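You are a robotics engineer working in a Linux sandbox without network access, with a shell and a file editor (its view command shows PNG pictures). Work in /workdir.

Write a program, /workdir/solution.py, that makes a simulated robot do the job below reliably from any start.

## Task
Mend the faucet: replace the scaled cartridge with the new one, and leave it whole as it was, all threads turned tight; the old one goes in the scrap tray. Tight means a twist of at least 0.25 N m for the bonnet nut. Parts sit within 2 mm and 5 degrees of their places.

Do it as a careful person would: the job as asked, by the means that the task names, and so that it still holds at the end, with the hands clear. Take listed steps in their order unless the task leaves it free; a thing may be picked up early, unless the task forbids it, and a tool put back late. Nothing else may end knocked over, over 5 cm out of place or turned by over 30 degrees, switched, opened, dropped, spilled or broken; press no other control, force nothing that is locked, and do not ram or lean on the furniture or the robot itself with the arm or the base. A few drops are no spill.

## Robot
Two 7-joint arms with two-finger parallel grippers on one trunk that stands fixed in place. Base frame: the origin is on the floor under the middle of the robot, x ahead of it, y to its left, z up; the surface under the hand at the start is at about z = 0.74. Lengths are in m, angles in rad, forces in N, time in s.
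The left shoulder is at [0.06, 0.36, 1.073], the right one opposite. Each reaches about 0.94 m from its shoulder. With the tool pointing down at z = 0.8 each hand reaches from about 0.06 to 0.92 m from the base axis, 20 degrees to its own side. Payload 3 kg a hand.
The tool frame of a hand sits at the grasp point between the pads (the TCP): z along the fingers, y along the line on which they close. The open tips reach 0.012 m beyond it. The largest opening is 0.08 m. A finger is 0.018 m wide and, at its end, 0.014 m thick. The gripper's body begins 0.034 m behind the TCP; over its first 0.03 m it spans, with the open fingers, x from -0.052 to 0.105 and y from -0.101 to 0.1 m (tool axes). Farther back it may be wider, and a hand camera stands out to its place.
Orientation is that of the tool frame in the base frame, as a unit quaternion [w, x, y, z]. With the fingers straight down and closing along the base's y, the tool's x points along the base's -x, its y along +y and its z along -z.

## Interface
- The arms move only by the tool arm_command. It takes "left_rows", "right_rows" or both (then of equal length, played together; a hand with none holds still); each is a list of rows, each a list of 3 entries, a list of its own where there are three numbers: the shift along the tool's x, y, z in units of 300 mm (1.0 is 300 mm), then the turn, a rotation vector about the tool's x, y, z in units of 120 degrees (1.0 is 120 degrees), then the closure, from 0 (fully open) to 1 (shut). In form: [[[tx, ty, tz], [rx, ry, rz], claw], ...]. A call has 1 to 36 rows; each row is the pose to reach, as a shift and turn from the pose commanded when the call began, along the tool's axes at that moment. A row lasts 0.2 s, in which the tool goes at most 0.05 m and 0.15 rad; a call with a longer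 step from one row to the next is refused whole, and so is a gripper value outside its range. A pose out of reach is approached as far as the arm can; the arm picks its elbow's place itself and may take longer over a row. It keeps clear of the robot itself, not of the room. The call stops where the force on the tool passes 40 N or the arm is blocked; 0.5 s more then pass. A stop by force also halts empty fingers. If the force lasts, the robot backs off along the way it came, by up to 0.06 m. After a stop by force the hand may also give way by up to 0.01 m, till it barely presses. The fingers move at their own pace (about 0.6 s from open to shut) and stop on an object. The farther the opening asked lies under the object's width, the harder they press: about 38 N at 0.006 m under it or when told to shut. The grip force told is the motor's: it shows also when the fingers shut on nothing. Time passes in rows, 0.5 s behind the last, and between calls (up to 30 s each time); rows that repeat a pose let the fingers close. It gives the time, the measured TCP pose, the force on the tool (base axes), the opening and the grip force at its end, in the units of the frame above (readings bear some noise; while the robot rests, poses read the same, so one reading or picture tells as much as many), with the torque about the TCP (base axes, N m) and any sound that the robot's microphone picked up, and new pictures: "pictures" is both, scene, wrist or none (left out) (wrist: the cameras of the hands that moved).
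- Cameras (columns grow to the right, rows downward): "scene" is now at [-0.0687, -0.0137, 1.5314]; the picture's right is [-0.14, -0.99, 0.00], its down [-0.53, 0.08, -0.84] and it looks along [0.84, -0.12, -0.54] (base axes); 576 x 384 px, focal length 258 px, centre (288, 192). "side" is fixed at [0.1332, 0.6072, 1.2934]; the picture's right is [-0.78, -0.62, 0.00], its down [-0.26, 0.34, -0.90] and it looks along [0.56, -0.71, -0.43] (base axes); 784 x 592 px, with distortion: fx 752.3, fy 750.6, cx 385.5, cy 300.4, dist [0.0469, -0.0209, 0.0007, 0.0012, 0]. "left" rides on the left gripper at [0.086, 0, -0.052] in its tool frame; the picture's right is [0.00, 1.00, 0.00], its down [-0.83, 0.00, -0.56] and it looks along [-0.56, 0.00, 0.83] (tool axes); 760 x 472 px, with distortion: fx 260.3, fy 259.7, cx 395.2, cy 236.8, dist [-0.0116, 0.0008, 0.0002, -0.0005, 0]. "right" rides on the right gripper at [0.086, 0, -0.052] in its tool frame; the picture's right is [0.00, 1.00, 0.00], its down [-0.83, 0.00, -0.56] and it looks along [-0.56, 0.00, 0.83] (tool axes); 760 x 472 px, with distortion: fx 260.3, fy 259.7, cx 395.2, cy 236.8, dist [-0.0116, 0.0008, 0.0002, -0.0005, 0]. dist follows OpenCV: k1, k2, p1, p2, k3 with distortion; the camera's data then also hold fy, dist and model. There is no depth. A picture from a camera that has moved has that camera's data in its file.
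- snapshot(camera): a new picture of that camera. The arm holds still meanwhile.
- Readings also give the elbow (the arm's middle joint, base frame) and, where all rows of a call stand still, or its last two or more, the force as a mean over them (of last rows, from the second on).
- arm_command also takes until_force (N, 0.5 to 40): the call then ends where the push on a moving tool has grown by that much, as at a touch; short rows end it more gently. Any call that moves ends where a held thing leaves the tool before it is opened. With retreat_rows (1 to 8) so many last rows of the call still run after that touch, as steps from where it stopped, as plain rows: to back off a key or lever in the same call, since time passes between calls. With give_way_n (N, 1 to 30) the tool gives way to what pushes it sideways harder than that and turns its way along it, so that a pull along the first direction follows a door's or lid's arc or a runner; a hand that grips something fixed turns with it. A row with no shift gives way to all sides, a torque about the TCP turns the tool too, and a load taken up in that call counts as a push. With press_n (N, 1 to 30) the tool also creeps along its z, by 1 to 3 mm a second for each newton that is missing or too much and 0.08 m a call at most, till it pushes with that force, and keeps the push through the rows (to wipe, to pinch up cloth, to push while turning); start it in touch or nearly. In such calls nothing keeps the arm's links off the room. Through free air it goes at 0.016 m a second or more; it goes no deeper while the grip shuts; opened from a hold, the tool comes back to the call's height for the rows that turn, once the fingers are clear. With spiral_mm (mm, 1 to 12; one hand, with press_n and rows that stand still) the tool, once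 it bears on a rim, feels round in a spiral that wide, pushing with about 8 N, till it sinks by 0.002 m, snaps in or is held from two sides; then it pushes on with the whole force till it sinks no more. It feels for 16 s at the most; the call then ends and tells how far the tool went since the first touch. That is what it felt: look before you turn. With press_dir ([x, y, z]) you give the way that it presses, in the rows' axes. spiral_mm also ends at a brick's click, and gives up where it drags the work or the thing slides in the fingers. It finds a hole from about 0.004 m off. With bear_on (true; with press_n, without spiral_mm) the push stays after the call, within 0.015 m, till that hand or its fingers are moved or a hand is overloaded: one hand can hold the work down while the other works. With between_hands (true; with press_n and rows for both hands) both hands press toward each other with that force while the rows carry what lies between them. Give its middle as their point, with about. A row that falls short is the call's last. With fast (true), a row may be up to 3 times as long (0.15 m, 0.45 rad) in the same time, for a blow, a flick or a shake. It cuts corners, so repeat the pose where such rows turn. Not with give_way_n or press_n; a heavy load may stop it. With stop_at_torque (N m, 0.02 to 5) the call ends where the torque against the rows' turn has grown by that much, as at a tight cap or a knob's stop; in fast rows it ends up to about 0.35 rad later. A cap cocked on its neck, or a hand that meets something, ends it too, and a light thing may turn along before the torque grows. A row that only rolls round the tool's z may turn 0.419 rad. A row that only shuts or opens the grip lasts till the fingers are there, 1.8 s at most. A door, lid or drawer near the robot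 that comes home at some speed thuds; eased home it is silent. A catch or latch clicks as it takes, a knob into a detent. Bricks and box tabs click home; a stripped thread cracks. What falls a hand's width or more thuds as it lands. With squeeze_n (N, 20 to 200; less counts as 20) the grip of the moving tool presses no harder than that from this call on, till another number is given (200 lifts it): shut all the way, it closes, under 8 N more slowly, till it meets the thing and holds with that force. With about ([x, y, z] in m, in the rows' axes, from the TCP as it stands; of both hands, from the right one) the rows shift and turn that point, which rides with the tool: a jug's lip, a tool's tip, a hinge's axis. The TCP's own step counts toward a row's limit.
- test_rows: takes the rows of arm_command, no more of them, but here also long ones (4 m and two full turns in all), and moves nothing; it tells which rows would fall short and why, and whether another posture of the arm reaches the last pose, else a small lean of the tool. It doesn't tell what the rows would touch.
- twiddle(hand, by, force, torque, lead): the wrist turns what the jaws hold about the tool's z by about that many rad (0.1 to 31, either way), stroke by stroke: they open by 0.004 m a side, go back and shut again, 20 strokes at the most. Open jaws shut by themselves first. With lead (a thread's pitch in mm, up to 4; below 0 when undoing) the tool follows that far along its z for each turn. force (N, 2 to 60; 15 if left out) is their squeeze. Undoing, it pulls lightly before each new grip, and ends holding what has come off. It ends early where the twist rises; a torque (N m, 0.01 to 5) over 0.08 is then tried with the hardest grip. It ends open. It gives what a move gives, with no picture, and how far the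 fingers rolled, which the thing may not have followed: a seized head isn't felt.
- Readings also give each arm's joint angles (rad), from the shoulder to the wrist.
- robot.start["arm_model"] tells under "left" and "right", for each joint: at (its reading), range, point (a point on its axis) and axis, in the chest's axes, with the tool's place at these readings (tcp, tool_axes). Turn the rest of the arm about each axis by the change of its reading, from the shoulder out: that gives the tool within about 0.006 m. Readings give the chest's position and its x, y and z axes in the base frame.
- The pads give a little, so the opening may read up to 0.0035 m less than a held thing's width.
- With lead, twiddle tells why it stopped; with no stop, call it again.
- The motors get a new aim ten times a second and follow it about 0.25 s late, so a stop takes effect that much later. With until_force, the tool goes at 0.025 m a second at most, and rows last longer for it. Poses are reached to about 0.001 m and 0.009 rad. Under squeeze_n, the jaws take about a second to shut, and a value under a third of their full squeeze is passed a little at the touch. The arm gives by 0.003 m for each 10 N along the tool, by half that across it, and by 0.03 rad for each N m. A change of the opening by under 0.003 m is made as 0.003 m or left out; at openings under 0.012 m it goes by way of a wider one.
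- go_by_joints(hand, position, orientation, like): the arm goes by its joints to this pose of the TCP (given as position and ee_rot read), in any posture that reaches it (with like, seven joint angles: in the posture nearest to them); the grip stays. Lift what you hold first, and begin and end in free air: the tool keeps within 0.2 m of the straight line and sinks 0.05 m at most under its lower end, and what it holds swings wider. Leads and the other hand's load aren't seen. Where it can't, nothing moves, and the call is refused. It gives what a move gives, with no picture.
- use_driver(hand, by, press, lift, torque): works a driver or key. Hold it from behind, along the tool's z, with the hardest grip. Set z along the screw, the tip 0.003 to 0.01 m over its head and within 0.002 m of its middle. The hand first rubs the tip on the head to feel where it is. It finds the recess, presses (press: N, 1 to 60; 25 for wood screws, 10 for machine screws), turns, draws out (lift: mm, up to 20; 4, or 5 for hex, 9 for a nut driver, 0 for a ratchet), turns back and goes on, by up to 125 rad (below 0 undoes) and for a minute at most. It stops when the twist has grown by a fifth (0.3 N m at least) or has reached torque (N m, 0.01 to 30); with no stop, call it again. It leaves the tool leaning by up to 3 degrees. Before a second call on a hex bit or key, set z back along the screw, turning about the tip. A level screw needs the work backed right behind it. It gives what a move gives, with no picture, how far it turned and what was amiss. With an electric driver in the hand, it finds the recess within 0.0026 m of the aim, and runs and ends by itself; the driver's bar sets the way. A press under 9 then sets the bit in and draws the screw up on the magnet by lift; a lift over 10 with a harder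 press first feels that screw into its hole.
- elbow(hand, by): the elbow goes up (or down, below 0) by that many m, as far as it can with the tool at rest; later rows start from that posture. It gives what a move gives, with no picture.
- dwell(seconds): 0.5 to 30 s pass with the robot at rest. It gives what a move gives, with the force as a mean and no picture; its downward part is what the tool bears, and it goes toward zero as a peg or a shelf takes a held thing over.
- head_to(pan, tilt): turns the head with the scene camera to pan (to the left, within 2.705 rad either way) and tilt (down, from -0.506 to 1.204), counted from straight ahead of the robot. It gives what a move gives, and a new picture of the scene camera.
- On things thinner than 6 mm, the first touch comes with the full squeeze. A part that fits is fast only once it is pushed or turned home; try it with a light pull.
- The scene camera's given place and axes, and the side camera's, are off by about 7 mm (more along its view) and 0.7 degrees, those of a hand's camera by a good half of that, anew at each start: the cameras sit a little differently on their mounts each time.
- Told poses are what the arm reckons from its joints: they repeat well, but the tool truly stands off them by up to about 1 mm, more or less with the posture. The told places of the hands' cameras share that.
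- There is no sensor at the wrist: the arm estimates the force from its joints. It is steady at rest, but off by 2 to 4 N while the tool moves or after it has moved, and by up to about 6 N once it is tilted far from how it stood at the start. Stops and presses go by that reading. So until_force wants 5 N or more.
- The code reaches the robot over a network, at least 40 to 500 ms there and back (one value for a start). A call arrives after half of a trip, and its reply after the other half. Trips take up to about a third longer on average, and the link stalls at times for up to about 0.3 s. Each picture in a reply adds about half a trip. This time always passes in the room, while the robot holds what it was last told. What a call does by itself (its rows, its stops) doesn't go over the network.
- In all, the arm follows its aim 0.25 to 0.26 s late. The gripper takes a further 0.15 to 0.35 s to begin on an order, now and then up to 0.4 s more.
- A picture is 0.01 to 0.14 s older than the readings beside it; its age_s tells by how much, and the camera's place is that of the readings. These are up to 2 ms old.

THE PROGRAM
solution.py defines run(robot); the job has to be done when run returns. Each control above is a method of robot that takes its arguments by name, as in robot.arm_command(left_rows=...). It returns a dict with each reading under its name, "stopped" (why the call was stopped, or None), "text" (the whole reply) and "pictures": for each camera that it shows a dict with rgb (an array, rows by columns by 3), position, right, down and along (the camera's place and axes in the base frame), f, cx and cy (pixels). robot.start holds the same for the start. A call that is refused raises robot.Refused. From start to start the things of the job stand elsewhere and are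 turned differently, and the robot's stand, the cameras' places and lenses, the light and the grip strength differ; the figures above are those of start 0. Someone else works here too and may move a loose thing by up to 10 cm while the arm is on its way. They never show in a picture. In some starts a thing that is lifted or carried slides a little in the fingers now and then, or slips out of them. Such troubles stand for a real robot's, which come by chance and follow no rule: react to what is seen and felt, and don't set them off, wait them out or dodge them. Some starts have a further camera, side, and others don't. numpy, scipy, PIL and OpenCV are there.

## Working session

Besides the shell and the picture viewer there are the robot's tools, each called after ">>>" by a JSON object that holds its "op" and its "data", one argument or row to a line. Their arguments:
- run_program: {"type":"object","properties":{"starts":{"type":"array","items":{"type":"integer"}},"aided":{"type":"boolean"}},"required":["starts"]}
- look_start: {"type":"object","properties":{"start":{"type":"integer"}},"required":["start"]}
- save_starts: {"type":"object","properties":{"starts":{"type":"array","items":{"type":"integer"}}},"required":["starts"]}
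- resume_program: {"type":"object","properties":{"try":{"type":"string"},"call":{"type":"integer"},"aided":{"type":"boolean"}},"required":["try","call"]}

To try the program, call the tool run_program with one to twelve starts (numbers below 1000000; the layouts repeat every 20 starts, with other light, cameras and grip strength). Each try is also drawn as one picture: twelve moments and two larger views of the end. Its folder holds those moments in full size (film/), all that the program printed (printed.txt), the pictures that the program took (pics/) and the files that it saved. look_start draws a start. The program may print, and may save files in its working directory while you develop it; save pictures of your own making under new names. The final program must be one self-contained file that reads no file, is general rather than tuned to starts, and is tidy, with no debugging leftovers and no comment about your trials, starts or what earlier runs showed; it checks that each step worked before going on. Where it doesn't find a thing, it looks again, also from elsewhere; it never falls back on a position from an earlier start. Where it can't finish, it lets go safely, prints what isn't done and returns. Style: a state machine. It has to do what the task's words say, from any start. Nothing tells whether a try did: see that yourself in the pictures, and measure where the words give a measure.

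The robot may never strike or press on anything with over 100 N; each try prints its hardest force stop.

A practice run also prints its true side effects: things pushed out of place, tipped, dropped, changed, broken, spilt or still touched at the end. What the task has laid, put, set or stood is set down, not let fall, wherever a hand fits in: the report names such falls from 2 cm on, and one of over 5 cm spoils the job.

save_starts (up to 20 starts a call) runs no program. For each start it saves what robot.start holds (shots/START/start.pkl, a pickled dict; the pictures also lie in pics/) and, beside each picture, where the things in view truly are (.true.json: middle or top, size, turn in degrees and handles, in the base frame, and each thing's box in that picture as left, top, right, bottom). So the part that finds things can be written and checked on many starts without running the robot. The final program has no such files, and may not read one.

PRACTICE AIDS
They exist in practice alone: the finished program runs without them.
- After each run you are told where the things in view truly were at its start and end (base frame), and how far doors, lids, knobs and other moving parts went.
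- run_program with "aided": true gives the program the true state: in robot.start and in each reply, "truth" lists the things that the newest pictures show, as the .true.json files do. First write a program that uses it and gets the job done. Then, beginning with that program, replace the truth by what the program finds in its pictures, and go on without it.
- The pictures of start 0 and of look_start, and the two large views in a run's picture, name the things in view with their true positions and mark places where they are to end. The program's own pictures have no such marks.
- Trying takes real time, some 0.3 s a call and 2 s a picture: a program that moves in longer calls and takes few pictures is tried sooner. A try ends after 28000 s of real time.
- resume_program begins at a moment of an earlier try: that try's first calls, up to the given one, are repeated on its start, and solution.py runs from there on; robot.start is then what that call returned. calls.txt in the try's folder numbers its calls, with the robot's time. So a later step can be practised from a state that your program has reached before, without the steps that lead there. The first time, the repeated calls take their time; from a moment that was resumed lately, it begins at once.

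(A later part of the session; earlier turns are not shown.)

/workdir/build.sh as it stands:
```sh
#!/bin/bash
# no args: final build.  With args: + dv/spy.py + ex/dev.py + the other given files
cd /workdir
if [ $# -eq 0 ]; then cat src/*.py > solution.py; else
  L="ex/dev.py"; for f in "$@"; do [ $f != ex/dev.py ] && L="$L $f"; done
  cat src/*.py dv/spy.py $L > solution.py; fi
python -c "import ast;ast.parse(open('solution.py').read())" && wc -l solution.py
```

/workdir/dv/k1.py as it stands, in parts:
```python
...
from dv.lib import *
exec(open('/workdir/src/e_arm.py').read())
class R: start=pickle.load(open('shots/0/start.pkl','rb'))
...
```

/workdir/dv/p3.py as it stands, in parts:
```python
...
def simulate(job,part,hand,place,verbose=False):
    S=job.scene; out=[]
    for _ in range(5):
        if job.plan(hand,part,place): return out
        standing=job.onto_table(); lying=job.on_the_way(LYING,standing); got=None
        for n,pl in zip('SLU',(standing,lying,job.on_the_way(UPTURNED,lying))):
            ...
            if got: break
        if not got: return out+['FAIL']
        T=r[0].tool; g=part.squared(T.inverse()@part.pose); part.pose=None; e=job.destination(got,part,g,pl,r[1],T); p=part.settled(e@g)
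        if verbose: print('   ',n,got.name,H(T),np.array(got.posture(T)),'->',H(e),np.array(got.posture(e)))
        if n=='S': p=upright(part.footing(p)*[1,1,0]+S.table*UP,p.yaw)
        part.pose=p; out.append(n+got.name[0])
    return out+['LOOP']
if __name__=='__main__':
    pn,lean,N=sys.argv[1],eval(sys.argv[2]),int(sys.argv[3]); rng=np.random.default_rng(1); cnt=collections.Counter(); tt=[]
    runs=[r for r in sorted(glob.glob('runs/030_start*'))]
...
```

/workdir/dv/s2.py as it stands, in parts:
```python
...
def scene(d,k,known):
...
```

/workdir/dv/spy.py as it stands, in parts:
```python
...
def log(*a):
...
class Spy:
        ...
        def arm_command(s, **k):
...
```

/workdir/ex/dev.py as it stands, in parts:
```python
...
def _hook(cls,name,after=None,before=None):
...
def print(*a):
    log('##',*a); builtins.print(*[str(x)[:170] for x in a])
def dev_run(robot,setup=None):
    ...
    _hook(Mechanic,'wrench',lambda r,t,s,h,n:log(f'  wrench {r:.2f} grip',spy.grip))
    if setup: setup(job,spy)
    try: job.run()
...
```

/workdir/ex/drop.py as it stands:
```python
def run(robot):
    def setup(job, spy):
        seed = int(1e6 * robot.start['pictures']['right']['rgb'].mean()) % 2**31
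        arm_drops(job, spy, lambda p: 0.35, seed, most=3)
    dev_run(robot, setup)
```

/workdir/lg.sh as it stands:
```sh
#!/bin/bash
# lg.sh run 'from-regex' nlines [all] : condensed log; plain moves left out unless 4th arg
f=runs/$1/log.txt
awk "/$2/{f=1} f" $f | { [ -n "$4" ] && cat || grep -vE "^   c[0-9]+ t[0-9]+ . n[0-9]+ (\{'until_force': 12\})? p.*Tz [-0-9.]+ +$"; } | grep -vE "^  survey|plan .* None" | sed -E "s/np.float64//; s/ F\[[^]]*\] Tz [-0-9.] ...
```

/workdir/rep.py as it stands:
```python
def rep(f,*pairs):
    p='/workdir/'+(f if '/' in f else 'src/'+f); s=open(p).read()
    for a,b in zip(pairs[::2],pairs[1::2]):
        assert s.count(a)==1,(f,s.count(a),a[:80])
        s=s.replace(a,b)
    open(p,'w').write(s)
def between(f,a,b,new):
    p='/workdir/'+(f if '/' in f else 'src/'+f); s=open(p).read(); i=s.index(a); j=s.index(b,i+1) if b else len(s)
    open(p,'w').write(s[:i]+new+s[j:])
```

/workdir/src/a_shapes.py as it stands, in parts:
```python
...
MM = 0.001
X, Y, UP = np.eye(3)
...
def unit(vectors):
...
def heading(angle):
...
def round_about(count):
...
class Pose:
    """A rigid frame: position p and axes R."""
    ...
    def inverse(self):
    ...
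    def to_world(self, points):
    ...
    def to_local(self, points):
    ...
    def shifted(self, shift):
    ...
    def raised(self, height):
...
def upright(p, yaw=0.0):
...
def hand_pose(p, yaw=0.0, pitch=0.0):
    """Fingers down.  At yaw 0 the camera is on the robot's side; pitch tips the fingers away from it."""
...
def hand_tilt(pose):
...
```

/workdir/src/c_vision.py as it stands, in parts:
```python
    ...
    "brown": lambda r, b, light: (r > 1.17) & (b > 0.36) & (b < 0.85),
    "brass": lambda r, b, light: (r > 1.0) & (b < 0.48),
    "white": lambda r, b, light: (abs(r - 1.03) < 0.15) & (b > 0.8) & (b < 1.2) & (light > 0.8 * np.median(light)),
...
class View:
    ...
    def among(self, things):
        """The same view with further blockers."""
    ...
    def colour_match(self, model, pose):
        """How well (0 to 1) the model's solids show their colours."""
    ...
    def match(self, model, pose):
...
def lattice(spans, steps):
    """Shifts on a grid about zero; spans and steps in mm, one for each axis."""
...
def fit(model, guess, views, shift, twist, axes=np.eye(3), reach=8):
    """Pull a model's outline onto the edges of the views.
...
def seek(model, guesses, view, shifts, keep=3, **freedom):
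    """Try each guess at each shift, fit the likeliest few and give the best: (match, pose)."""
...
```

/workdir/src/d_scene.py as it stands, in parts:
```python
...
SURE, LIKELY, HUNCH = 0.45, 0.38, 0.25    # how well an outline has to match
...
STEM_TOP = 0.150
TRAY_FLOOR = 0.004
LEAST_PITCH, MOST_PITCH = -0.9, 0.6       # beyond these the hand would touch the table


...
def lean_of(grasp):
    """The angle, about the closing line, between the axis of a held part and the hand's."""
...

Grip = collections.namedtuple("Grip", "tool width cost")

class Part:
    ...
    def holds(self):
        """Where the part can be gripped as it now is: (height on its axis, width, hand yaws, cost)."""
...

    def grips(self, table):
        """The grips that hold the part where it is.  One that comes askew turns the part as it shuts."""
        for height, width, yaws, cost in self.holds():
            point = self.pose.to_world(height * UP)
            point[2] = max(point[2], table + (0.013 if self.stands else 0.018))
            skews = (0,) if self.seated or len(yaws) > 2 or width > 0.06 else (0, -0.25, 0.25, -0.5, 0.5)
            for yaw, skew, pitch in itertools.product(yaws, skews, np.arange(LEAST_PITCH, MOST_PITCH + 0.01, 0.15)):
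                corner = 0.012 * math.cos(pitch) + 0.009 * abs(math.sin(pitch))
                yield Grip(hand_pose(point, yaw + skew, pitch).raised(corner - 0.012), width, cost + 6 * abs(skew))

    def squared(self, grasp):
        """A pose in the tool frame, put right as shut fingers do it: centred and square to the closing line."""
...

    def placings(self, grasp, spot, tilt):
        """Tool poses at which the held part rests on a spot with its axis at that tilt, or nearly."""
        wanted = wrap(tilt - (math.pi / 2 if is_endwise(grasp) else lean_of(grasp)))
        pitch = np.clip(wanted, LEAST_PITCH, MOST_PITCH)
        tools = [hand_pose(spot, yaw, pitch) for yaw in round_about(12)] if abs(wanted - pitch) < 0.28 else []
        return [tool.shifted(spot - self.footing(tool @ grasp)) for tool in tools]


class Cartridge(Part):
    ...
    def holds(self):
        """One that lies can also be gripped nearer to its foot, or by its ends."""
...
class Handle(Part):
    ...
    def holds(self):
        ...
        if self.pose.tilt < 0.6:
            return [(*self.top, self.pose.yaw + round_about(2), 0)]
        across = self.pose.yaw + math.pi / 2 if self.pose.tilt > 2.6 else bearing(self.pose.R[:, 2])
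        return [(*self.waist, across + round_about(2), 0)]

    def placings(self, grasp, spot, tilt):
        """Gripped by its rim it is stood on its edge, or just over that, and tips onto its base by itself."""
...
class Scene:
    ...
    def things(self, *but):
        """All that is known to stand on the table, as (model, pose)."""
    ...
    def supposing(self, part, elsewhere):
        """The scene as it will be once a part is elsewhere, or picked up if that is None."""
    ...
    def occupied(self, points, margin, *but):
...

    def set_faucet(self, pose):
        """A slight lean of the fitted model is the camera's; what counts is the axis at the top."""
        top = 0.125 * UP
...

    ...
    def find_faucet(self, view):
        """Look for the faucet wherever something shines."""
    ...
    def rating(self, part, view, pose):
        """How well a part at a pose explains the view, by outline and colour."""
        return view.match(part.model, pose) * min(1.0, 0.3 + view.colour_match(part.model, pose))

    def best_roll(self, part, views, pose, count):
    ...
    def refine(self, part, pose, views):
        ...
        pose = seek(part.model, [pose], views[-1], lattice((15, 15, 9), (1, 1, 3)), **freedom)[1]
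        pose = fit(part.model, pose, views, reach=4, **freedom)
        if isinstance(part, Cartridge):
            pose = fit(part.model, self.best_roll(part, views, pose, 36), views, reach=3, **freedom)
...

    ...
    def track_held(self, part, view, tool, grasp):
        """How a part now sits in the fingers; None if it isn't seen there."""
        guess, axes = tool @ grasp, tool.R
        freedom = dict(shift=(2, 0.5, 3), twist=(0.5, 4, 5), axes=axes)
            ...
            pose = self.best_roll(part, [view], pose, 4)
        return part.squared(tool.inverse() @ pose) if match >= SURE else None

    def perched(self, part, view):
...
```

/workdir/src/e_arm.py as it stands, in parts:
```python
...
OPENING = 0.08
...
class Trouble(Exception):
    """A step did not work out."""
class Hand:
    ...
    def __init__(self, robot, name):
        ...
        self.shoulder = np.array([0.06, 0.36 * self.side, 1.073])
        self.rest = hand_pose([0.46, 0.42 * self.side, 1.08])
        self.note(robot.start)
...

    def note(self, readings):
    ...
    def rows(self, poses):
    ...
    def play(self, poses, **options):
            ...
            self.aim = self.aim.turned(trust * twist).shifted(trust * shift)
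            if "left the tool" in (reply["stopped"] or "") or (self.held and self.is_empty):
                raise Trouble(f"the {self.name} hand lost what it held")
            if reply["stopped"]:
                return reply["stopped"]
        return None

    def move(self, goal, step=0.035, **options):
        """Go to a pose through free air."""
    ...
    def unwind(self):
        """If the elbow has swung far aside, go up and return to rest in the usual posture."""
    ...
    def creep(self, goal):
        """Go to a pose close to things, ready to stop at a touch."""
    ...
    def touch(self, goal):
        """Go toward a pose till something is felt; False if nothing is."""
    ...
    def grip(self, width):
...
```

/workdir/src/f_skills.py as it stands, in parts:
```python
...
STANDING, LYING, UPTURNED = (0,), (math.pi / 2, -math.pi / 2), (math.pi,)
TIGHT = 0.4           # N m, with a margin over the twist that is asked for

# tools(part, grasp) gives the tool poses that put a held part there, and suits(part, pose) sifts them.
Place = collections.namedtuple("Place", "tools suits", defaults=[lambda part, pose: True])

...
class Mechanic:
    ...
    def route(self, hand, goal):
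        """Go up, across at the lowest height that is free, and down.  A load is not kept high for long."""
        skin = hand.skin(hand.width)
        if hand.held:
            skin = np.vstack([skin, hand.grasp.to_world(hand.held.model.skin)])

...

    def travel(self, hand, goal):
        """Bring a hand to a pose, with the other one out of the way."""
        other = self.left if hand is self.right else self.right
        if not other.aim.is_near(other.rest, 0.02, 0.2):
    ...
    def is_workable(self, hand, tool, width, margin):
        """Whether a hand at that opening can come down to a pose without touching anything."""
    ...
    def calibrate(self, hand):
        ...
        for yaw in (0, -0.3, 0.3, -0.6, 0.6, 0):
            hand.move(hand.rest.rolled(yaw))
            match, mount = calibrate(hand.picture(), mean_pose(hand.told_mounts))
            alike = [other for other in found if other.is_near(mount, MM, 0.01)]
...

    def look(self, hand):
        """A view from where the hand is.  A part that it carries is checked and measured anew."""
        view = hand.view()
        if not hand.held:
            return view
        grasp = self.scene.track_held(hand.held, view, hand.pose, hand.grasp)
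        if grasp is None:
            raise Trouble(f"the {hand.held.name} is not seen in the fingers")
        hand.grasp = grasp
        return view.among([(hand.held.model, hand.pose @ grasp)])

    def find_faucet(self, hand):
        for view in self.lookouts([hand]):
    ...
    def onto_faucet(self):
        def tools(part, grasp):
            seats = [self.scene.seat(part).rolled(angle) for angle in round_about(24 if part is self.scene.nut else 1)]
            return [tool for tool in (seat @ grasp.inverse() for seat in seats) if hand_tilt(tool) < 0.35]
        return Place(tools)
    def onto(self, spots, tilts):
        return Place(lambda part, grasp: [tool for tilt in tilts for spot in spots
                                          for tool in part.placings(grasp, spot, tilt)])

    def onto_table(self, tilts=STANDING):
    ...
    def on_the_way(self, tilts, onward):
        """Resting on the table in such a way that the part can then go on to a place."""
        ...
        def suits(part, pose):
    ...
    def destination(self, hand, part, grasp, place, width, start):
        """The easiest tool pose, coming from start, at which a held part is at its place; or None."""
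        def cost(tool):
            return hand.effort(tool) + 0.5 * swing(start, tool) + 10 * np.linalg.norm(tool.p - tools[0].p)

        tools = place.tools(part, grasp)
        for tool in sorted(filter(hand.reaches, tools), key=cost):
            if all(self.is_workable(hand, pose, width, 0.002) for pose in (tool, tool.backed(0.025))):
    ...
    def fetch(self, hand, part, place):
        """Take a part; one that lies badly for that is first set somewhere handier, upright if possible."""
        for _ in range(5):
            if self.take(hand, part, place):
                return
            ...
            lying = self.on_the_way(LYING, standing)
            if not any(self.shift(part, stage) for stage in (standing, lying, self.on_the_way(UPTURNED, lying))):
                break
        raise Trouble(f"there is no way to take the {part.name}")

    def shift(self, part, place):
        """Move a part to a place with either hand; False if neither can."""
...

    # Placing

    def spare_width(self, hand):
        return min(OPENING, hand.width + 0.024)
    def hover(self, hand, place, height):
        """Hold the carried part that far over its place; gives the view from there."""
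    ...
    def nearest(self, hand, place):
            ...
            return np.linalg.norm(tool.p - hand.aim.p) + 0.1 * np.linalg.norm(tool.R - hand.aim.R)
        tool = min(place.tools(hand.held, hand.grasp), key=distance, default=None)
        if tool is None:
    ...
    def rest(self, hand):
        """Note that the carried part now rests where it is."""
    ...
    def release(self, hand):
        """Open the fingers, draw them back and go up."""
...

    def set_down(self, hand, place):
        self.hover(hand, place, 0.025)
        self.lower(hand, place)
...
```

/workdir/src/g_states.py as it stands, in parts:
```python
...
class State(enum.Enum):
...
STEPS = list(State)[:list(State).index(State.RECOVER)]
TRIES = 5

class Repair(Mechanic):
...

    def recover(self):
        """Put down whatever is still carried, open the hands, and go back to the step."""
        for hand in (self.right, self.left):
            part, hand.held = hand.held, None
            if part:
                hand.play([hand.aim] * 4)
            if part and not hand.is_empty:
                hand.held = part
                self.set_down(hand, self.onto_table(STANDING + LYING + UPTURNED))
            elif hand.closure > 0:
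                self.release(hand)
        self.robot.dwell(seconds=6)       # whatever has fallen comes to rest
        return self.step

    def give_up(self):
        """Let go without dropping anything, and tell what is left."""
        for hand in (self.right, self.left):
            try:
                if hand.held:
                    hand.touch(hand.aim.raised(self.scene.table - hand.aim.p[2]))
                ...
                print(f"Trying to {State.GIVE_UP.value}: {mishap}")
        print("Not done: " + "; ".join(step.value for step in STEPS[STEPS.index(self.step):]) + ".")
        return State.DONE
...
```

View /tmp/a.png

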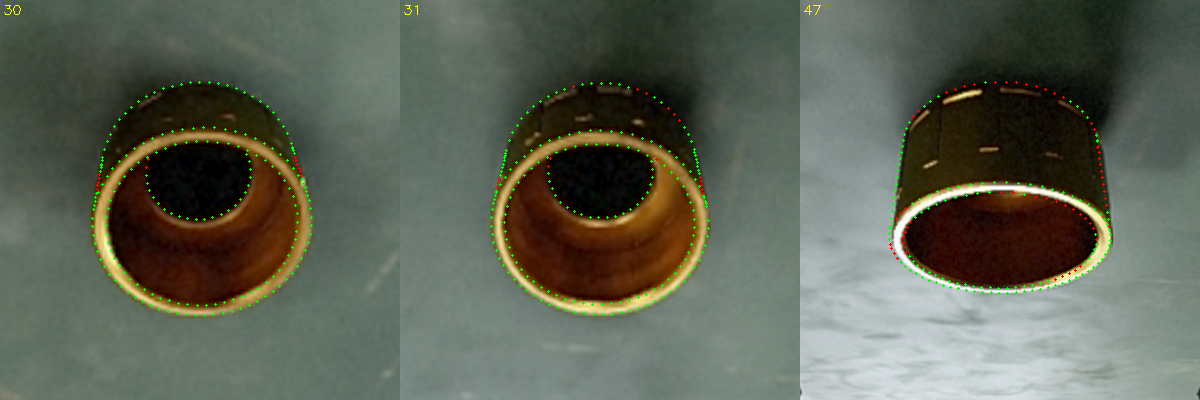

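```bash
cd /workdir; ./lg.sh 038_start77 "== PRESS_HANDLE" 62 | sed 's/j567[^]]*\]//'
```

```text
== PRESS_HANDLE t 753.1
  plan right handle ('[481.7 -48.5 753.0] yaw 89 tilt 0', (0.066)) 0.1s
#98  refine handle r 0.43 [484.3 -49.7 738.4] yaw 89 tilt 0 ERR [0.1 0.3 -1.6] yaw -17.4 tilt 0.0 true 0
  plan right handle ('[484.3 -49.7 752.9] yaw 89 tilt 0', (0.066)) 0.1s
#99  refine handle r 0.53 [484.3 -50.6 740.2] yaw 88 tilt 0 ERR [0.1 -0.6 0.2] yaw -18.4 tilt 0.0 true 0
#100  held handle m 0.54 [-2.3 -0.0 14.3] lean 0.3 shift [-1.8 -0.0 0.6] rot 2 ERR [-0.5 0.6 0.4] yaw -20.3 tilt 0.1 true 0
#101  held handle m 0.56 [-2.4 0.0 14.3] lean 0.6 shift [-0.1 0.0 0.0] rot 0 ERR [-0.3 1.6 -0.1] yaw -20.3 tilt 0.7 true 0
  faucet True m 0.64 [632.2 -49.3 739.2] yaw 90 tilt 0 ERR [0.2 0.2 -0.8] yaw 0.3 tilt 0.0 true 0
   c467 t777 r n2 {'until_force': 6} p[0.6333, -0.0517, 0.91]  w 0.0417  
#102  held handle m 0.52 [-2.3 -0.0 14.3] lean 0.6 shift [0.1 -0.0 -0.0] rot 0 ERR [-0.3 1.6 -0.0] yaw -20.0 tilt 0.2 true 0
  faucet True m 0.68 [631.9 -49.2 739.5] yaw 90 tilt 0 ERR [-0.1 0.3 -0.5] yaw 0.2 tilt 0.0 true 0
  gap 21.5
   c470 t780 r n12 {'until_force': 6} p[0.6318, -0.0504, 0.9035]  w 0.0417  ST 5 : the force on the tool changed by as much
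#103  held handle m 0.55 [-2.3 -0.0 14.3] lean 0.5 shift [0.1 -0.0 -0.0] rot 0 ERR [-0.8 1.6 0.3] yaw -20.3 tilt 0.3 true 0
  faucet True m 0.67 [631.8 -49.1 739.7] yaw 90 tilt 0 ERR [-0.2 0.4 -0.3] yaw 0.2 tilt 0.0 true 0
  gap 14.6
   c472 t786 r n10 {'press_n': 10, 'spiral_mm': 3} p[0.6321, -0.0494, 0.9024]  w 0.0417  ST 10 : it sank and bears again, 
#104  held handle m 0.57 [-2.1 -0.0 14.1] lean 0.6 shift [0.2 0.0 -0.1] rot 0 ERR [-0.7 0.2 1.4] yaw -20.7 tilt 0.8 true 1
  faucet True m 0.68 [631.9 -49.4 739.6] yaw 90 tilt 0 ERR [-0.1 0.1 -0.4] yaw 0.0 tilt 0.0 true 0
  gap 13.8
   c474 t794 r n32 {'press_n': 8} p[0.632, -0.0494, 0.9025]  w 0.0417  
#105  held handle m 0.59 [-2.4 -0.0 14.2] lean 0.9 shift [-0.3 0.0 0.1] rot 5 ERR [-0.4 1.5 1.5] yaw -14.7 tilt 0.5 true 1
  faucet True m 0.69 [631.9 -49.2 739.7] yaw 90 tilt 0 ERR [-0.1 0.3 -0.3] yaw 0.2 tilt 0.0 true 0
  gap 13.8
#106  held handle m 0.58 [-2.3 -0.0 14.2] lean 0.8 shift [0.0 -0.0 -0.0] rot 0 ERR [-0.3 1.4 1.5] yaw -14.7 tilt 0.5 true 1
  faucet True m 0.69 [631.9 -49.2 739.8] yaw 90 tilt 0 ERR [-0.1 0.3 -0.2] yaw 0.1 tilt 0.0 true 0
  gap 13.7
   c477 t801 r n10 {'press_n': 10, 'spiral_mm': 3} p[0.6319, -0.0495, 0.9024]  w 0.0417  ST 10 : it sank and bears again, o
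#107  held handle m 0.55 [-2.4 0.0 14.2] lean 0.9 shift [-0.1 0.0 0.0] rot 2 ERR [-0.3 1.3 1.3] yaw -13.5 tilt 0.7 true 1
  faucet True m 0.69 [631.9 -49.4 739.6] yaw 90 tilt 0 ERR [-0.1 0.1 -0.4] yaw 0.2 tilt 0.0 true 0
  gap 13.7
   c479 t809 r n32 {'press_n': 8} p[0.6319, -0.0494, 0.9025]  w 0.0417  
#108  held handle m 0.55 [-2.2 -0.0 14.1] lean 0.5 shift [0.2 -0.0 -0.1] rot 1 ERR [0.3 1.1 1.6] yaw -13.3 tilt 1.0 true 1
  faucet True m 0.68 [632.0 -49.2 739.6] yaw 90 tilt 0 ERR [0.0 0.3 -0.4] yaw 0.1 tilt 0.0 true 0
  gap 13.9
## Trying to press the handle on: the handle does not go onto the faucet
== RECOVER t 810.9
#109  held handle m 0.51 [-2.5 0.0 14.3] lean 0.5 shift [-0.3 0.0 0.2] rot 2 ERR [0.3 1.2 -0.4] yaw -10.9 tilt 0.1 true 0
   c488 t821 r n13 {'until_force': 6} p[0.4821, -0.0511, 0.7539]  w 0.0417  ST 10 : the force on the tool changed by as mu
#110  held handle m 0.44 None None
## Trying to get the hands free: the handle is not seen in the fingers
== RECOVER t 820.6
#111  held handle m 0.51 [-2.5 0.0 14.4] lean 0.4 shift [0.0 0.0 0.0] rot 1 ERR [0.0 1.5 -0.8] yaw -9.4 tilt 0.3 true 0
   c496 t828 r n13 {'until_force': 6} p[0.4817, -0.0515, 0.7536]  w 0.0417  ST 10 : the force on the tool changed by as mu
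#112  held handle m 0.43 None None
## Trying to get the hands free: the handle is not seen in the fingers
== RECOVER t 828.2
#113  held handle m 0.51 [-2.5 0.0 14.3] lean 0.4 shift [0.0 -0.0 -0.1] rot 1 ERR [-0.0 2.0 -0.1] yaw -8.8 tilt 0.2 true 0
   c504 t836 r n13 {'until_force': 6} p[0.482, -0.0514, 0.7539]  w 0.0417  ST 11 : the force on the tool changed by as muc
#114  held handle m 0.48 [-2.1 0.0 14.1] lean 0.3 shift [0.4 0.0 -0.2] rot 7 ERR [0.2 1.0 -0.2] yaw -2.3 tilt 0.3 true 0
#115  refine handle r 0.57 [481.7 -50.5 739.3] yaw 107 tilt 0 ERR [0.1 0.4 -0.7] yaw -0.1 tilt 0.0 true 0
   c511 t848 r n0 {'seconds': 6} p[0.4812, -0.0519, 0.8038]  w 0.08  
== PRESS_HANDLE t 848.1
  plan right handle ('[481.7 -50.5 753.8] yaw 107 tilt 0', (0.066)) 0.1s
#116  refine handle r 0.58 [481.6 -50.5 738.6] yaw 106 tilt 0 ERR [-0.0 0.4 -1.4] yaw -1.0 tilt 0.0 true 0
  plan right handle ('[481.6 -50.5 753.1] yaw 106 tilt 0', (0.066)) 0.1s
#117  refine handle r 0.58 [481.8 -50.9 740.1] yaw 106 tilt 0 ERR [0.2 -0.1 0.1] yaw -0.7 tilt 0.0 true 0
#118  held handle m 0.60 [-2.7 0.0 15.2] lean 0.3 shift [-2.1 0.0 0.7] rot 0 ERR [-0.8 1.5 -0.6] yaw -1.1 tilt 0.3 true 0
   c522 t861 r n4  p[0.4811, -0.0516, 0.8948]  w 0.0  ST 4 : the held thing left the tool; the commanded 
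## Trying to press the handle on: the right hand lost what it held
== RECOVER t 860.7
   c528 t874 r n0 {'seconds': 6} p[0.4811, -0.0515, 0.9452]  w 0.08  
```

```bash
cd /workdir; ./lg.sh 038_start77 "c528 " 40 | sed 's/j567[^]]*\]//' | grep -v "refine.*r 0.[0-3]"; echo; ./lg.sh 038_start73 "== SCREW_NUT" 34 | sed 's/j567[^]]*\]//' | grep -v "refine.*r 0.[0-3]"; echo;  ./lg.sh 038_start75 "== PULL_HANDLE" 14 | sed 's/j567[^]]*\]//'
```

```text
   c528 t874 r n0 {'seconds': 6} p[0.4811, -0.0515, 0.9452]  w 0.08  
== PRESS_HANDLE t 873.5
#119  faucet True m 0.55 [631.7 -49.1 739.6] yaw 91 tilt 0 ERR [-0.3 0.4 -0.4] yaw 1.0 tilt 0.0 true 0
  candidates handle ['[506.1 -138.1 767.0] yaw -77 tilt 177', '[626.7 -42.8 876.9] yaw 14 tilt 13', '[1002.0 371.4 769.4] yaw -119 tilt 150', '[881.4 
#121  refine handle r 0.57 [507.0 -137.0 764.1] yaw -78 tilt 176 ERR mid [-4.7 25.9 -4.5] tilt 176 true 177
  refine handle r 0.55 [507.1 -137.0 763.8] yaw -78 tilt 176 ERR mid [-4.5 25.9 -4.7] tilt 176 true 177
  refine handle r 0.44 [507.5 -137.7 743.6] yaw -87 tilt 4 ERR mid [-4.9 25.4 6.2] tilt 4 true 177
  refine handle r 0.56 [507.2 -137.0 763.9] yaw -78 tilt 176 ERR mid [-4.5 25.9 -4.7] tilt 176 true 177
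  refine handle r 0.53 [508.6 -136.5 764.3] yaw -76 tilt 171 ERR mid [-5.1 25.8 -4.1] tilt 171 true 177
  refine handle r 0.47 [507.4 -137.5 743.6] yaw -87 tilt 4 ERR mid [-4.8 25.4 6.2] tilt 4 true 177
  examine handle [508.6 -136.5 764.3] yaw -76 tilt 171 ERR mid [-5.1 25.8 -4.1] tilt 171 true 177 5.3s
  plan right handle ('[508.5 -136.6 765.5] yaw 14 tilt 17', (0.066)) 0.3s
#122  refine handle r 0.55 [506.8 -136.7 767.1] yaw -77 tilt 174 ERR mid [-6.2 26.1 -1.4] tilt 174 true 177
  plan right handle ('[506.7 -136.8 768.3] yaw 27 tilt 17', (0.066)) 0.4s
## unwind [0.374, 0.36, -0.044, 2.473, -0.922, 0.01, 1.016]
   c538 t904 r n0 {'hand': 'right', 'position': [0.46, -0.42, 1.08], 'orientation': [(0.0), np.float64(0.0), np.float64(1.0), np.float64(0.0)], 'like'
#123  refine handle r 0.53 [506.7 -136.8 767.2] yaw -77 tilt 174 ERR mid [-6.3 26.0 -1.3] tilt 174 true 177
  plan right handle ('[506.6 -136.8 768.3] yaw 28 tilt 17', (0.066)) 0.2s
#124  refine handle r 0.48 [506.6 -136.8 767.0] yaw -78 tilt 175 ERR mid [-5.8 26.0 -1.5] tilt 175 true 177
#125  held handle m 0.60 [2.3 0.0 1.0] lean 158.1 shift [1.4 -0.0 -1.4] rot 3 ERR mid [-7.2 25.5 -0.8] tilt 175 true 176
## Trying to press the handle on: the handle can't be brought to its place
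== GIVE_UP t 920.4
   c550 t924 r n22 {'until_force': 6} p[0.5067, -0.1367, 0.7694]  w 0.041  ST 12 : the force on the tool changed by as much
## Not done: press the handle on; check the work.

== SCREW_NUT t 500.8
  plan right nut ('[506.9 125.7 766.6] yaw 94 tilt 26', (0.072)) 0.2s
#53  refine nut r 0.52 [496.6 142.8 764.7] yaw 122 tilt 91 ERR mid [-0.2 1.7 -0.5] tilt 91 true 90
  plan right nut ('[506.9 126.8 767.1] yaw 109 tilt 26', (0.072)) 0.2s
#54  refine nut r 0.41 [496.5 142.6 765.0] yaw 121 tilt 91 ERR mid [-0.5 1.4 -0.3] tilt 91 true 90
  plan right nut ('[506.6 126.5 767.3] yaw 93 tilt 26', (0.072)) 0.3s
#55  refine nut r 0.49 [496.5 142.4 764.7] yaw 119 tilt 91 ERR mid [-0.6 1.2 -0.5] tilt 91 true 90
  plan right nut ('[506.5 126.3 767.2] yaw 93 tilt 26', (0.072)) 0.3s
## Trying to screw the nut tight: the fingers missed the bonnet nut
== RECOVER t 533.8
   c251 t547 r n0 {'seconds': 6} p[0.5065, 0.1153, 0.8143]  w 0.0777  
== SCREW_NUT t 546.6
  plan right nut ('[506.5 126.3 767.2] yaw 93 tilt 26', (0.072)) 0.2s
#57  refine nut r 0.55 [499.6 143.3 764.7] yaw 121 tilt 91 ERR mid [0.2 1.4 -0.6] tilt 91 true 90
  plan right nut ('[510.5 127.7 767.0] yaw 111 tilt 26', (0.072)) 0.2s
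#58  refine nut r 0.45 [499.6 143.2 764.8] yaw 120 tilt 91 ERR mid [0.1 1.4 -0.5] tilt 91 true 90
  plan right nut ('[510.4 127.6 767.1] yaw 110 tilt 26', (0.072)) 0.2s
#60  held nut m 0.71 [-19.6 -0.0 10.7] lean 71.5 shift [-3.8 -0.0 0.5] rot 6 ERR mid [-0.9 1.8 -0.4] tilt 97 true 90
## Trying to screw the nut tight: the bonnet nut can't be brought to its place
== RECOVER t 571.0
## EMULATED DROP nut [0.4817, 0.1729, 0.7967]
   c270 t580 r n6 {'until_force': 12} p[0.4817, 0.1729, 0.7967]  w 0.0  EMULATED: the held thing left the tool
## Trying to get the hands free: the right hand lost what it held
== RECOVER t 580.5
   c276 t596 r n0 {'seconds': 6} p[0.4816, 0.1648, 0.8449]  w 0.08  
== SCREW_NUT t 595.9
#61  faucet True m 0.62 [632.4 -99.2 739.1] yaw 91 tilt 0 ERR [0.4 0.3 -0.9] yaw 0.5 tilt 0.0 true 0
  candidates nut ['[483.6 111.0 740.5] yaw 0 tilt 1'] 6.2s
#63  refine nut r 0.73 [482.8 113.2 739.9] yaw 0 tilt 0 ERR [-0.2 1.2 -0.1] yaw 41.0 tilt 0.0 true 0
  refine nut r 0.73 [482.8 113.2 739.9] yaw 0 tilt 0 ERR [-0.2 1.2 -0.1] yaw 41.0 tilt 0.0 true 0
  refine nut r 0.46 [488.4 119.3 739.7] yaw -134 tilt 21 ERR [5.4 7.3 -0.3] yaw -92.6 tilt 20.8 true 0
  refine nut r 0.40 [482.7 113.3 766.1] yaw 180 tilt 180 ERR [-0.3 1.3 26.1] yaw -139.0 tilt 179.6 true 0

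== PULL_HANDLE t 35.4
  plan right handle ('[732.4 -52.2 888.0] yaw 91 tilt 0', (0.066)) 0.2s
#9  faucet True m 0.65 [731.9 -49.0 739.6] yaw 90 tilt 0 ERR [-0.1 0.5 -0.4] yaw -0.3 tilt 0.0 true 0
  plan right handle ('[731.9 -49.0 889.1] yaw 90 tilt 0', (0.066)) 0.2s
#10  faucet True m 0.63 [731.8 -48.9 740.2] yaw 89 tilt 0 ERR [-0.2 0.6 0.2] yaw -0.5 tilt 0.0 true 0
   c25 t62 r n13  p[0.7317, -0.049, 0.9016]  w 0.042 pop 
#11  held handle m 0.52 [-0.7 -0.0 15.0] lean -1.2 shift [-0.9 0.0 0.5] rot 1 ERR [-0.3 1.9 -0.9] yaw -0.8 tilt 0.8 true 0
#12  held handle m 0.58 [-0.7 -0.0 15.0] lean -1.1 shift [-0.0 -0.0 0.0] rot 1 ERR [-0.2 1.7 0.1] yaw -1.4 tilt 0.2 true 1
   c33 t76 r n13 {'until_force': 6} p[0.5829, -0.0534, 0.7547]  w 0.042  ST 10 : the force on the tool changed by as much 
#13  held handle m 0.46 None None
## Trying to pull the handle off: the handle is not seen in the fingers
== RECOVER t 76.4
#14  held handle m 0.58 [-0.6 -0.0 14.9] lean -1.1 shift [0.1 -0.0 -0.1] rot 0 ERR [-0.4 1.6 -0.4] yaw -1.5 tilt 0.3 true 1
   c40 t86 r n13 {'until_force': 6} p[0.5819, -0.05, 0.7547]  w 0.042  ST 11 : the force on the tool changed by as much as
```

```bash
cd /workdir; python - <<'EOF'
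from rep import *
rep('c_vision.py','''(r > 1.0) & (b < 0.48),''','''(r > 1.0) & (b < 0.44 + 5 / light),''')
between('d_scene.py','''    def grips(self, table):''','''    def squared(self, grasp):''','''    def grips(self, table):
        """The grips that hold the part where it is, with the closing line level."""
        for height, width, yaws, cost in self.holds():
            point = self.pose.to_world(height * UP)
            point[2] = max(point[2], table + (0.013 if self.stands else 0.018))
            for yaw, pitch in itertools.product(yaws, np.arange(LEAST_PITCH, MOST_PITCH + 0.01, 0.15)):
                yield Grip(tips_at(point - 0.012 * UP, yaw, pitch), width, cost)

''')
rep('d_scene.py','''Grip = collections.namedtuple(''','''def tips_at(point, yaw, pitch):
    """The hand over a point, so that the lowest corners of its fingertips are level with it."""
    return hand_pose(point, yaw, pitch).raised(0.012 * math.cos(pitch) + 0.009 * abs(math.sin(pitch)))


Grip = collections.namedtuple(''',
'''    def placings(self, grasp, spot, tilt):
        """Tool poses at which the held part rests on a spot with its axis at that tilt, or nearly."""
''','''    def placings(self, grasp, spot, tilt, slack):
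        """Tool poses at which the held part rests on a spot with its axis at that tilt, give or take the slack."""
''','abs(wanted - pitch) < 0.28 else','abs(wanted - pitch) < slack else',
'''            return [(*self.top, self.pose.yaw + round_about(2), 0)]
''','''            skews = (0,) if self.seated else (0, -0.4, 0.4, -0.75, 0.75)
            return [(*self.top, self.pose.yaw + skew + round_about(2), 2 * abs(skew)) for skew in skews]
''','''    def placings(self, grasp, spot, tilt):
        """Gripped by its rim it is stood on its edge, or just over that, and tips onto its base by itself."""
        if tilt or abs(grasp.R[1, 0]) < 0.7:
            return super().placings(grasp, spot, tilt)
        tools = super().placings(grasp, spot, math.copysign(0.3, lean_of(grasp)))
''','''    def placings(self, grasp, spot, tilt, slack):
        """Gripped by its rim it is stood on its edge, or just over that, and tips onto its base by itself."""
        if tilt or abs(grasp.R[1, 0]) < 0.85:
            return super().placings(grasp, spot, tilt, slack)
        tools = super().placings(grasp, spot, math.copysign(0.3, lean_of(grasp)), slack)
''','''        pose = fit(part.model, pose, views, reach=4, **freedom)
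''','''        if isinstance(part, Handle):
            rolled = [pose.rolled(angle) for angle in round_about(48)]
            pose = seek(part.model, rolled, views[-1], lattice((2, 2, 0), (1, 1, 1)), keep=4, **freedom)[1]
        pose = fit(part.model, pose, views, reach=4, **freedom)
''','''        return view.match(part.model, pose) * min(1.0, 0.3 + view.colour_match(part.model, pose))
''','''        return view.match(part.model, pose) * min(1.0, 0.3 + view.colour_match(part.model, pose))
''','''        """How a part now sits in the fingers; None if it isn't seen there."""
''','''        """How a part now sits in the fingers; as before, unless the view shows otherwise."""
''','''        return part.squared(tool.inverse() @ pose) if match >= SURE else None
''','''        return part.squared(tool.inverse() @ pose) if match >= LIKELY else grasp
''','''    def set_faucet(self, pose):
''','''    def shoves(self, part):
        """Lines along which fingertips can push a part toward more room, as (start, way), the best first."""
        skin, middle = part.pose.to_world(part.model.skin), part.middle(part.pose)
        walls = np.vstack([pose.to_world(model.skin) for model, pose in self.things(part)])
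        walls = walls[walls[:, 2] > self.table + 0.02]

        def room(angle):
            return np.hypot(*(walls - middle - SHOVE * heading(angle)).T[:2]).min() - 0.02 * math.cos(angle)

        for angle in sorted(round_about(16), key=room, reverse=True):
            if any(self.occupied(skin + share * SHOVE * heading(angle), -MM, part).mean() > 0.02 for share in (0.3, 1)):
                continue
            for lane, height in itertools.product((0, 0.015, -0.015, 0.03, -0.03, 0.06, -0.06), (0.006, 0.024)):
                line = upright([*middle[:2], self.table + height], angle) @ Pose(lane * Y)
                x, y, z = line.to_local(skin).T
                ahead = x[(np.abs(y) < 0.008) & (z > 0.004)]
                if len(ahead):
                    yield line.to_world((ahead.min() - 0.018) * X), heading(angle)

    def set_faucet(self, pose):
''','''TRAY_FLOOR = 0.004
''','''TRAY_FLOOR = 0.004
SHOVE = 0.06
''')
rep('e_arm.py','''hand_pose([0.46, 0.42 * self.side, 1.08])''','''hand_pose([0.46, 0.6 * self.side, 1.08])''')
between('f_skills.py','''    def look(self, hand):''','''    def find_faucet(self, hand):''','''    def look(self, hand):
        """A view from where the hand is.  A part that it carries may have slid, so it is measured anew."""
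        view = hand.view()
        if not hand.held:
            return view
        hand.grasp = self.scene.track_held(hand.held, view, hand.pose, hand.grasp)
        return view.among([(hand.held.model, hand.pose @ hand.grasp)])

''')
rep('f_skills.py','''            hand.move(hand.rest.rolled(yaw))
''','''            hand.move(hand_pose([0.46, 0.42 * hand.side, 1.08], yaw))
''','''# tools(part, grasp) gives the tool poses that put a held part there, and suits(part, pose) sifts them.
''','''# tools(part, grasp, slack) gives the tool poses that put a held part there; suits(part, pose) sifts them.
''','''        def tools(part, grasp):
''','''        def tools(part, grasp, slack):
''','if hand_tilt(tool) < 0.35]','if hand_tilt(tool) < 0.1 + slack]',
'''        return Place(lambda part, grasp: [tool for tilt in tilts for spot in spots
                                          for tool in part.placings(grasp, spot, tilt)])
''','''        return Place(lambda part, grasp, slack: [tool for tilt in tilts for spot in spots
                                                 for tool in part.placings(grasp, spot, tilt, slack)])
''','''        """The easiest tool pose, coming from start, at which a held part is at its place; or None."""
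''','''        """The easiest tool pose, coming from start, at which a held part is at its place; or None.

        Until the part is in the hand, some slack is kept back for how it may then turn out to sit.
        """
''','''        tools = place.tools(part, grasp)
''','''        tools = place.tools(part, grasp, SLACK if hand.held else 0.6 * SLACK)
''','place.tools(hand.held, hand.grasp), key','place.tools(hand.held, hand.grasp, 1.2 * SLACK), key',
'''TIGHT = 0.4 ''','''SLACK = 0.36          # rad by which a part may be off upright or level when it is let go
TIGHT = 0.4 ''',
'''        """Take a part; one that lies badly for that is first set somewhere handier, upright if possible."""
        for _ in range(5):
''','''        """Take a part; one that lies badly for that is first set somewhere handier, upright if possible."""
        for _ in range(8):
''','''            if not any(self.shift(part, stage) for stage in (standing, lying, self.on_the_way(UPTURNED, lying))):
                break
''','''            stages = standing, lying, self.on_the_way(UPTURNED, lying)
            if not (any(self.shift(part, stage) for stage in stages) or self.shove(part)):
                break
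''','''    # Placing

''','''    def shove(self, part):
        """Push a part that is hemmed in along the table with the shut fingers; False if there is no room."""
        for (tip, way), hand in itertools.product(self.scene.shoves(part), (self.right, self.left)):
            starts = [tips_at(tip, yaw, pitch) for yaw in round_about(8) for pitch in (0, 0.3, 0.6, -0.45, -0.9)]
            for start in sorted(starts, key=hand.effort):
                stroke = [start.shifted(share * (SHOVE + 0.009) * way) for share in (1, 0.6, 0.3)]
                if self.is_workable(hand, start, 0, MM):
                    with self.scene.supposing(part, None):
                        is_clear = all(self.is_workable(hand, pose, 0, MM) for pose in stroke)
                    if is_clear:
                        self.travel(hand, start.raised(0.06), 0)
                        hand.creep(start)
                        part.pose = None
                        hand.creep(stroke[0])
                        self.release(hand)
                        return True
        return False

    # Placing

''')
rep('g_states.py','TRIES = 5','TRIES = 8')
EOF
grep -n "hand.grip(OPENING)" -A1 src/f_skills.py
```

```text
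76:        hand.grip(OPENING)
77-        found = []
--
130:                hand.grip(OPENING)
131-                return [self.travel(hand, pose) or self.look(hand) for pose in poses]
--
249:            hand.grip(OPENING)
250-            self.travel(hand, grip.tool.raised(0.05))
--
353:        hand.grip(OPENING)
354-
```

```bash
cd /workdir; python - <<'EOF'
from rep import *
rep('f_skills.py','''    def travel(self, hand, goal):
        """Bring a hand to a pose, with the other one out of the way."""
''','''    def travel(self, hand, goal, opening=OPENING):
        """Bring a hand to a pose, with the other one out of the way.  An empty one gets that opening."""
''','''        if not hand.held:
            hand.unwind()
''','''        if not hand.held:
            hand.grip(opening)
            hand.unwind()
''','''                hand.grip(OPENING)
                return [self.travel''','''                return [self.travel''','''            hand.grip(OPENING)
            self.travel(hand, grip.tool.raised(0.05))
''','''            self.travel(hand, grip.tool.raised(0.05))
''','''                        self.travel(hand, start.raised(0.06), 0)
                        hand.creep(start)
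                        part.pose = None
                        hand.creep(stroke[0])
                        self.release(hand)
                        return True
''','''                        self.travel(hand, start.raised(0.06), opening=0)
                        part.pose = None
                        for pose in (start, stroke[0], stroke[1], stroke[1].raised(0.06)):
                            hand.creep(pose)
                        return True
''','''    def set_down(self, hand, place):
''','''    def let_go(self, hand):
        """Lower whatever is carried till it rests on something, and free the hand."""
        if hand.held:
            hand.touch(hand.aim.raised(self.scene.table - hand.aim.p[2]))
            hand.held = None
        if hand.closure > 0:
            self.release(hand)

    def set_down(self, hand, place):
''')
between('g_states.py','''    def recover(self):''','''        print("Not done''','''    def recover(self):
        """Put down whatever is still carried, open the hands, and go back to the step."""
        for hand in (self.right, self.left):
            if hand.held and hand.still_holds():
                with contextlib.suppress(Trouble):
                    self.hover(hand, self.onto_table(STANDING + LYING + UPTURNED), 0.025)
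            self.let_go(hand)
        self.robot.dwell(seconds=6)       # whatever has fallen comes to rest
        return self.step

    def give_up(self):
        """Let go without dropping anything, and tell what is left."""
        for hand in (self.right, self.left):
            try:
                self.let_go(hand)
                self.route(hand, hand.rest)
            except self.mishaps as mishap:
                print(f"Trying to {State.GIVE_UP.value}: {mishap}")
''')
rep('g_states.py','''            if hand.held and hand.still_holds():
''','''            if hand.held:
''')
rep('e_arm.py','''            if "left the tool" in (reply["stopped"] or "") or (self.held and self.is_empty):
                raise Trouble(f"the {self.name} hand lost what it held")
''','''            if "left the tool" in (reply["stopped"] or "") or (self.held and self.is_empty):
                self.note(self.robot.dwell(seconds=1))
                self.held = None if self.is_empty else self.held
                raise Trouble(f"the {self.name} hand lost its hold")
''')
EOF
grep -n "def gripper" -A3 src/b_models.py; cat > /tmp/p3patch.py <<'EOF'
import re
s=open('/workdir/dv/p3.py').read()
s=s.replace("for _ in range(5):\n        if job.plan","for _ in range(8):\n        if job.plan")
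s=s.replace("        if not got: return out+['FAIL']\n","""        if not got:
            P=part.pose; moves=[]; job.travel=lambda *a,**k:None
            for h in (job.right,job.left): h.creep=lambda p:moves.append(p)
            if not job.shove(part): return out+['FAIL']
            w=unit(moves[1].p-moves[0].p); part.pose=P.shifted(SHOVE*w); out.append('P')
            if verbose: print('    shove',H(moves[0]),w)
            continue
""")
open('/workdir/dv/p3.py','w').write(s)
EOF
python /tmp/p3patch.py; export OMP_NUM_THREADS=1; (for a in "new (1.5708,0) 40" "nut (1.5708,0) 30"; do timeout 270 python -u dv/p3.py $a; done > /tmp/o1 2>&1 &) ; for a in "handle (0,0) 40" "dome (1.5708,0) 30" "handle (-0.06,3.1415) 30" "handle (0.2,1.5708) 30"; do timeout 135 python -u dv/p3.py $a; done > /tmp/o2 2>&1; cat /tmp/o1 /tmp/o2
```

```text
40:def gripper(width_mm):
41-    """The fingers and the hand's body in the tool frame."""
42-    fingers = []
43-    for side in (-1, 1):
start25 ['FAIL'] at [0.75 0.06] rel [0.02 0.11] axis 7 x -173 3s
start27 ['FAIL'] at [0.62 0.11] rel [-0.01  0.15] axis 38 x -142 6s
start28 ['FAIL'] at [0.75 0.06] rel [0.07 0.11] axis 124 x -56 4s
new (1.5708, 0) {'Sl': 1, 'Lr Sr': 24, 'Sr': 5, 'P Lr Sr': 4, 'Ll Sr': 3, 'FAIL': 3} mean 1.9s max 6s
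start25 ['FAIL'] at [0.75 0.07] rel [0.02 0.12] axis 77 x -103 3s
start28 ['P', 'FAIL'] at [ 0.83 -0.06] rel [ 0.14 -0.01] axis 103 x -77 4s
start22 ['FAIL'] at [ 0.64 -0.01] rel [-0.09  0.04] axis -121 x 59 3s
start18 ['FAIL'] at [0.64 0.01] rel [-0.05  0.11] axis -37 x 143 7s
start21 ['FAIL'] at [0.77 0.03] rel [0.08 0.13] axis 51 x -129 5s
start21 ['P', 'FAIL'] at [0.63 0.02] rel [-0.06  0.12] axis 33 x -147 12s
start25 ['FAIL'] at [0.75 0.06] rel [0.02 0.11] axis 7 x -173 3s
nut (1.5708, 0) {'Lr Sr': 11, 'P Sl': 1, 'Sr': 6, 'FAIL': 5, 'P FAIL': 2, 'P Lr Sr': 4, 'P Sr': 1} mean 2.0s max 12s
start18 ['FAIL'] at [0.67 0.01] rel [-0.01  0.11] axis 0 x 20 4s
start27 ['FAIL'] at [0.65 0.07] rel [0.02 0.12] axis 0 x 77 4s
start22 ['FAIL'] at [ 0.88 -0.06] rel [ 0.14 -0.01] axis 0 x 103 1s
start27 ['FAIL'] at [0.58 0.07] rel [-0.06  0.12] axis 0 x 33 4s
start25 ['FAIL'] at [ 0.83 -0.06] rel [ 0.1  -0.01] axis 0 x 27 1s
handle (0, 0) {'FAIL': 5, '': 31, 'Sr': 1, 'Sl': 1, 'P P Sl': 1, 'P': 1} mean 0.6s max 6s
start25 ['FAIL'] at [0.75 0.07] rel [0.02 0.12] axis 77 x -103 3s
start28 ['P', 'FAIL'] at [0.64 0.07] rel [-0.05  0.11] axis -37 x 143 10s
dome (1.5708, 0) {'Lr Sr': 13, 'P Sl': 1, 'Sr': 6, 'FAIL': 1, 'P P Sl': 1, 'Sl': 2, 'P Lr Sr': 4, 'P FAIL': 1, 'Ll Sr': 1} mean 1.3s max 10s
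start18 ['FAIL'] at [0.67 0.01] rel [-0.01  0.11] axis 20 x 20 3s
start27 ['FAIL'] at [0.65 0.07] rel [0.02 0.12] axis 77 x 77 2s
start18 ['FAIL'] at [ 0.77 -0.05] rel [0.08 0.05] axis 39 x 40 2s
start22 ['FAIL'] at [0.82 0.08] rel [0.08 0.13] axis 51 x 51 2s
start22 ['FAIL'] at [0.68 0.07] rel [-0.06  0.12] axis 33 x 33 4s
start26 ['FAIL'] at [0.7  0.06] rel [0.02 0.11] axis 7 x 7 3s
handle (-0.06, 3.1415) {'FAIL': 6, 'Lr Sr': 11, 'Ul Lr Sr': 1, 'Ur Lr Sr': 9, 'P P Ll Sr': 1, 'Ll Sr': 2} mean 1.5s max 5s
start18 ['FAIL'] at [0.67 0.01] rel [-0.01  0.11] axis -70 x 20 5s
start27 ['FAIL'] at [0.65 0.07] rel [0.02 0.12] axis -13 x 77 6s
start22 ['FAIL'] at [0.82 0.08] rel [0.08 0.13] axis -39 x 51 3s
handle (0.2, 1.5708) {'FAIL': 3, 'Sr': 18, 'Ll Sr': 1, 'Lr Sr': 3, 'P Lr Sr': 2, 'P Sl': 1, 'Sl': 1, 'P P Ll Sr': 1} mean 1.0s max 6s
```

```bash
cd /workdir; python - <<'EOF'
from rep import *
rep('e_arm.py','self.note(self.robot.dwell(seconds=1))','self.note(self.robot.arm_command(**self.rows([self.aim] * 4)))')
EOF
python - <<'EOF'
s=open('/workdir/ex/dev.py').read()
s=s.replace("    if setup: setup(job,spy)","    _hook(Mechanic,'shove',lambda r,t,s,p:log(f'## shove {p.name} {r} {t:.0f}s'))\n    if setup: setup(job,spy)")
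s=s.replace("log('##',*a); builtins.print(*[str(x)[:170] for x in a])","log('##',*a); builtins.print(*[str(x).replace('Trying to ','').replace('the ','')[:170] for x in a])")
open('/workdir/ex/dev.py','w').write(s)
EOF
./build.sh ex/drop.py
```

```text
1923 solution.py
```

>>> {"op": "run_program", "data": {
  "starts": [72],
  "aided": true
}}

```text
start 72: the program ran to its end; ended at 900 s after 496 calls; force stops 0; side effects: none; picture: runs/039_start72/film.png
truly, at the start (base frame, m): new cartridge middle [0.803, -0.242, 0.785], turned 120.0 degrees; trim dome middle [0.732, -0.049, 0.852], turned -90.0 degrees; faucet handle middle [0.732, -0.023, 0.891], turned -90.0 degrees; scrap tray top [0.729, 0.224, 0.744], turned -85.0 degrees; scrap tray middle [0.729, 0.224, 0.755], turned -85.0 degrees; old faucet middle [0.732, 0.0, 0.797], turned -90.0 degrees; faucet parts board middle [0.742, -0.274, 0.746], turned -93.0 degrees
truly, at the end (base frame, m): new cartridge middle [0.731, -0.049, 0.858], turned -91.0 degrees; trim dome middle [0.732, -0.049, 0.852], turned -12.0 degrees; faucet handle middle [0.732, -0.023, 0.891], turned -89.0 degrees; scaled cartridge middle [0.726, 0.224, 0.777], turned -120.0 degrees; scrap tray top [0.729, 0.224, 0.744], turned -85.0 degrees
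pull trim dome off: right hand lost its hold
put scaled cartridge in scrap tray: left hand lost its hold
put scaled cartridge in scrap tray: left hand lost its hold
The faucet is mended.
[t 900 calls 493 pics 107 cpu 114]
```

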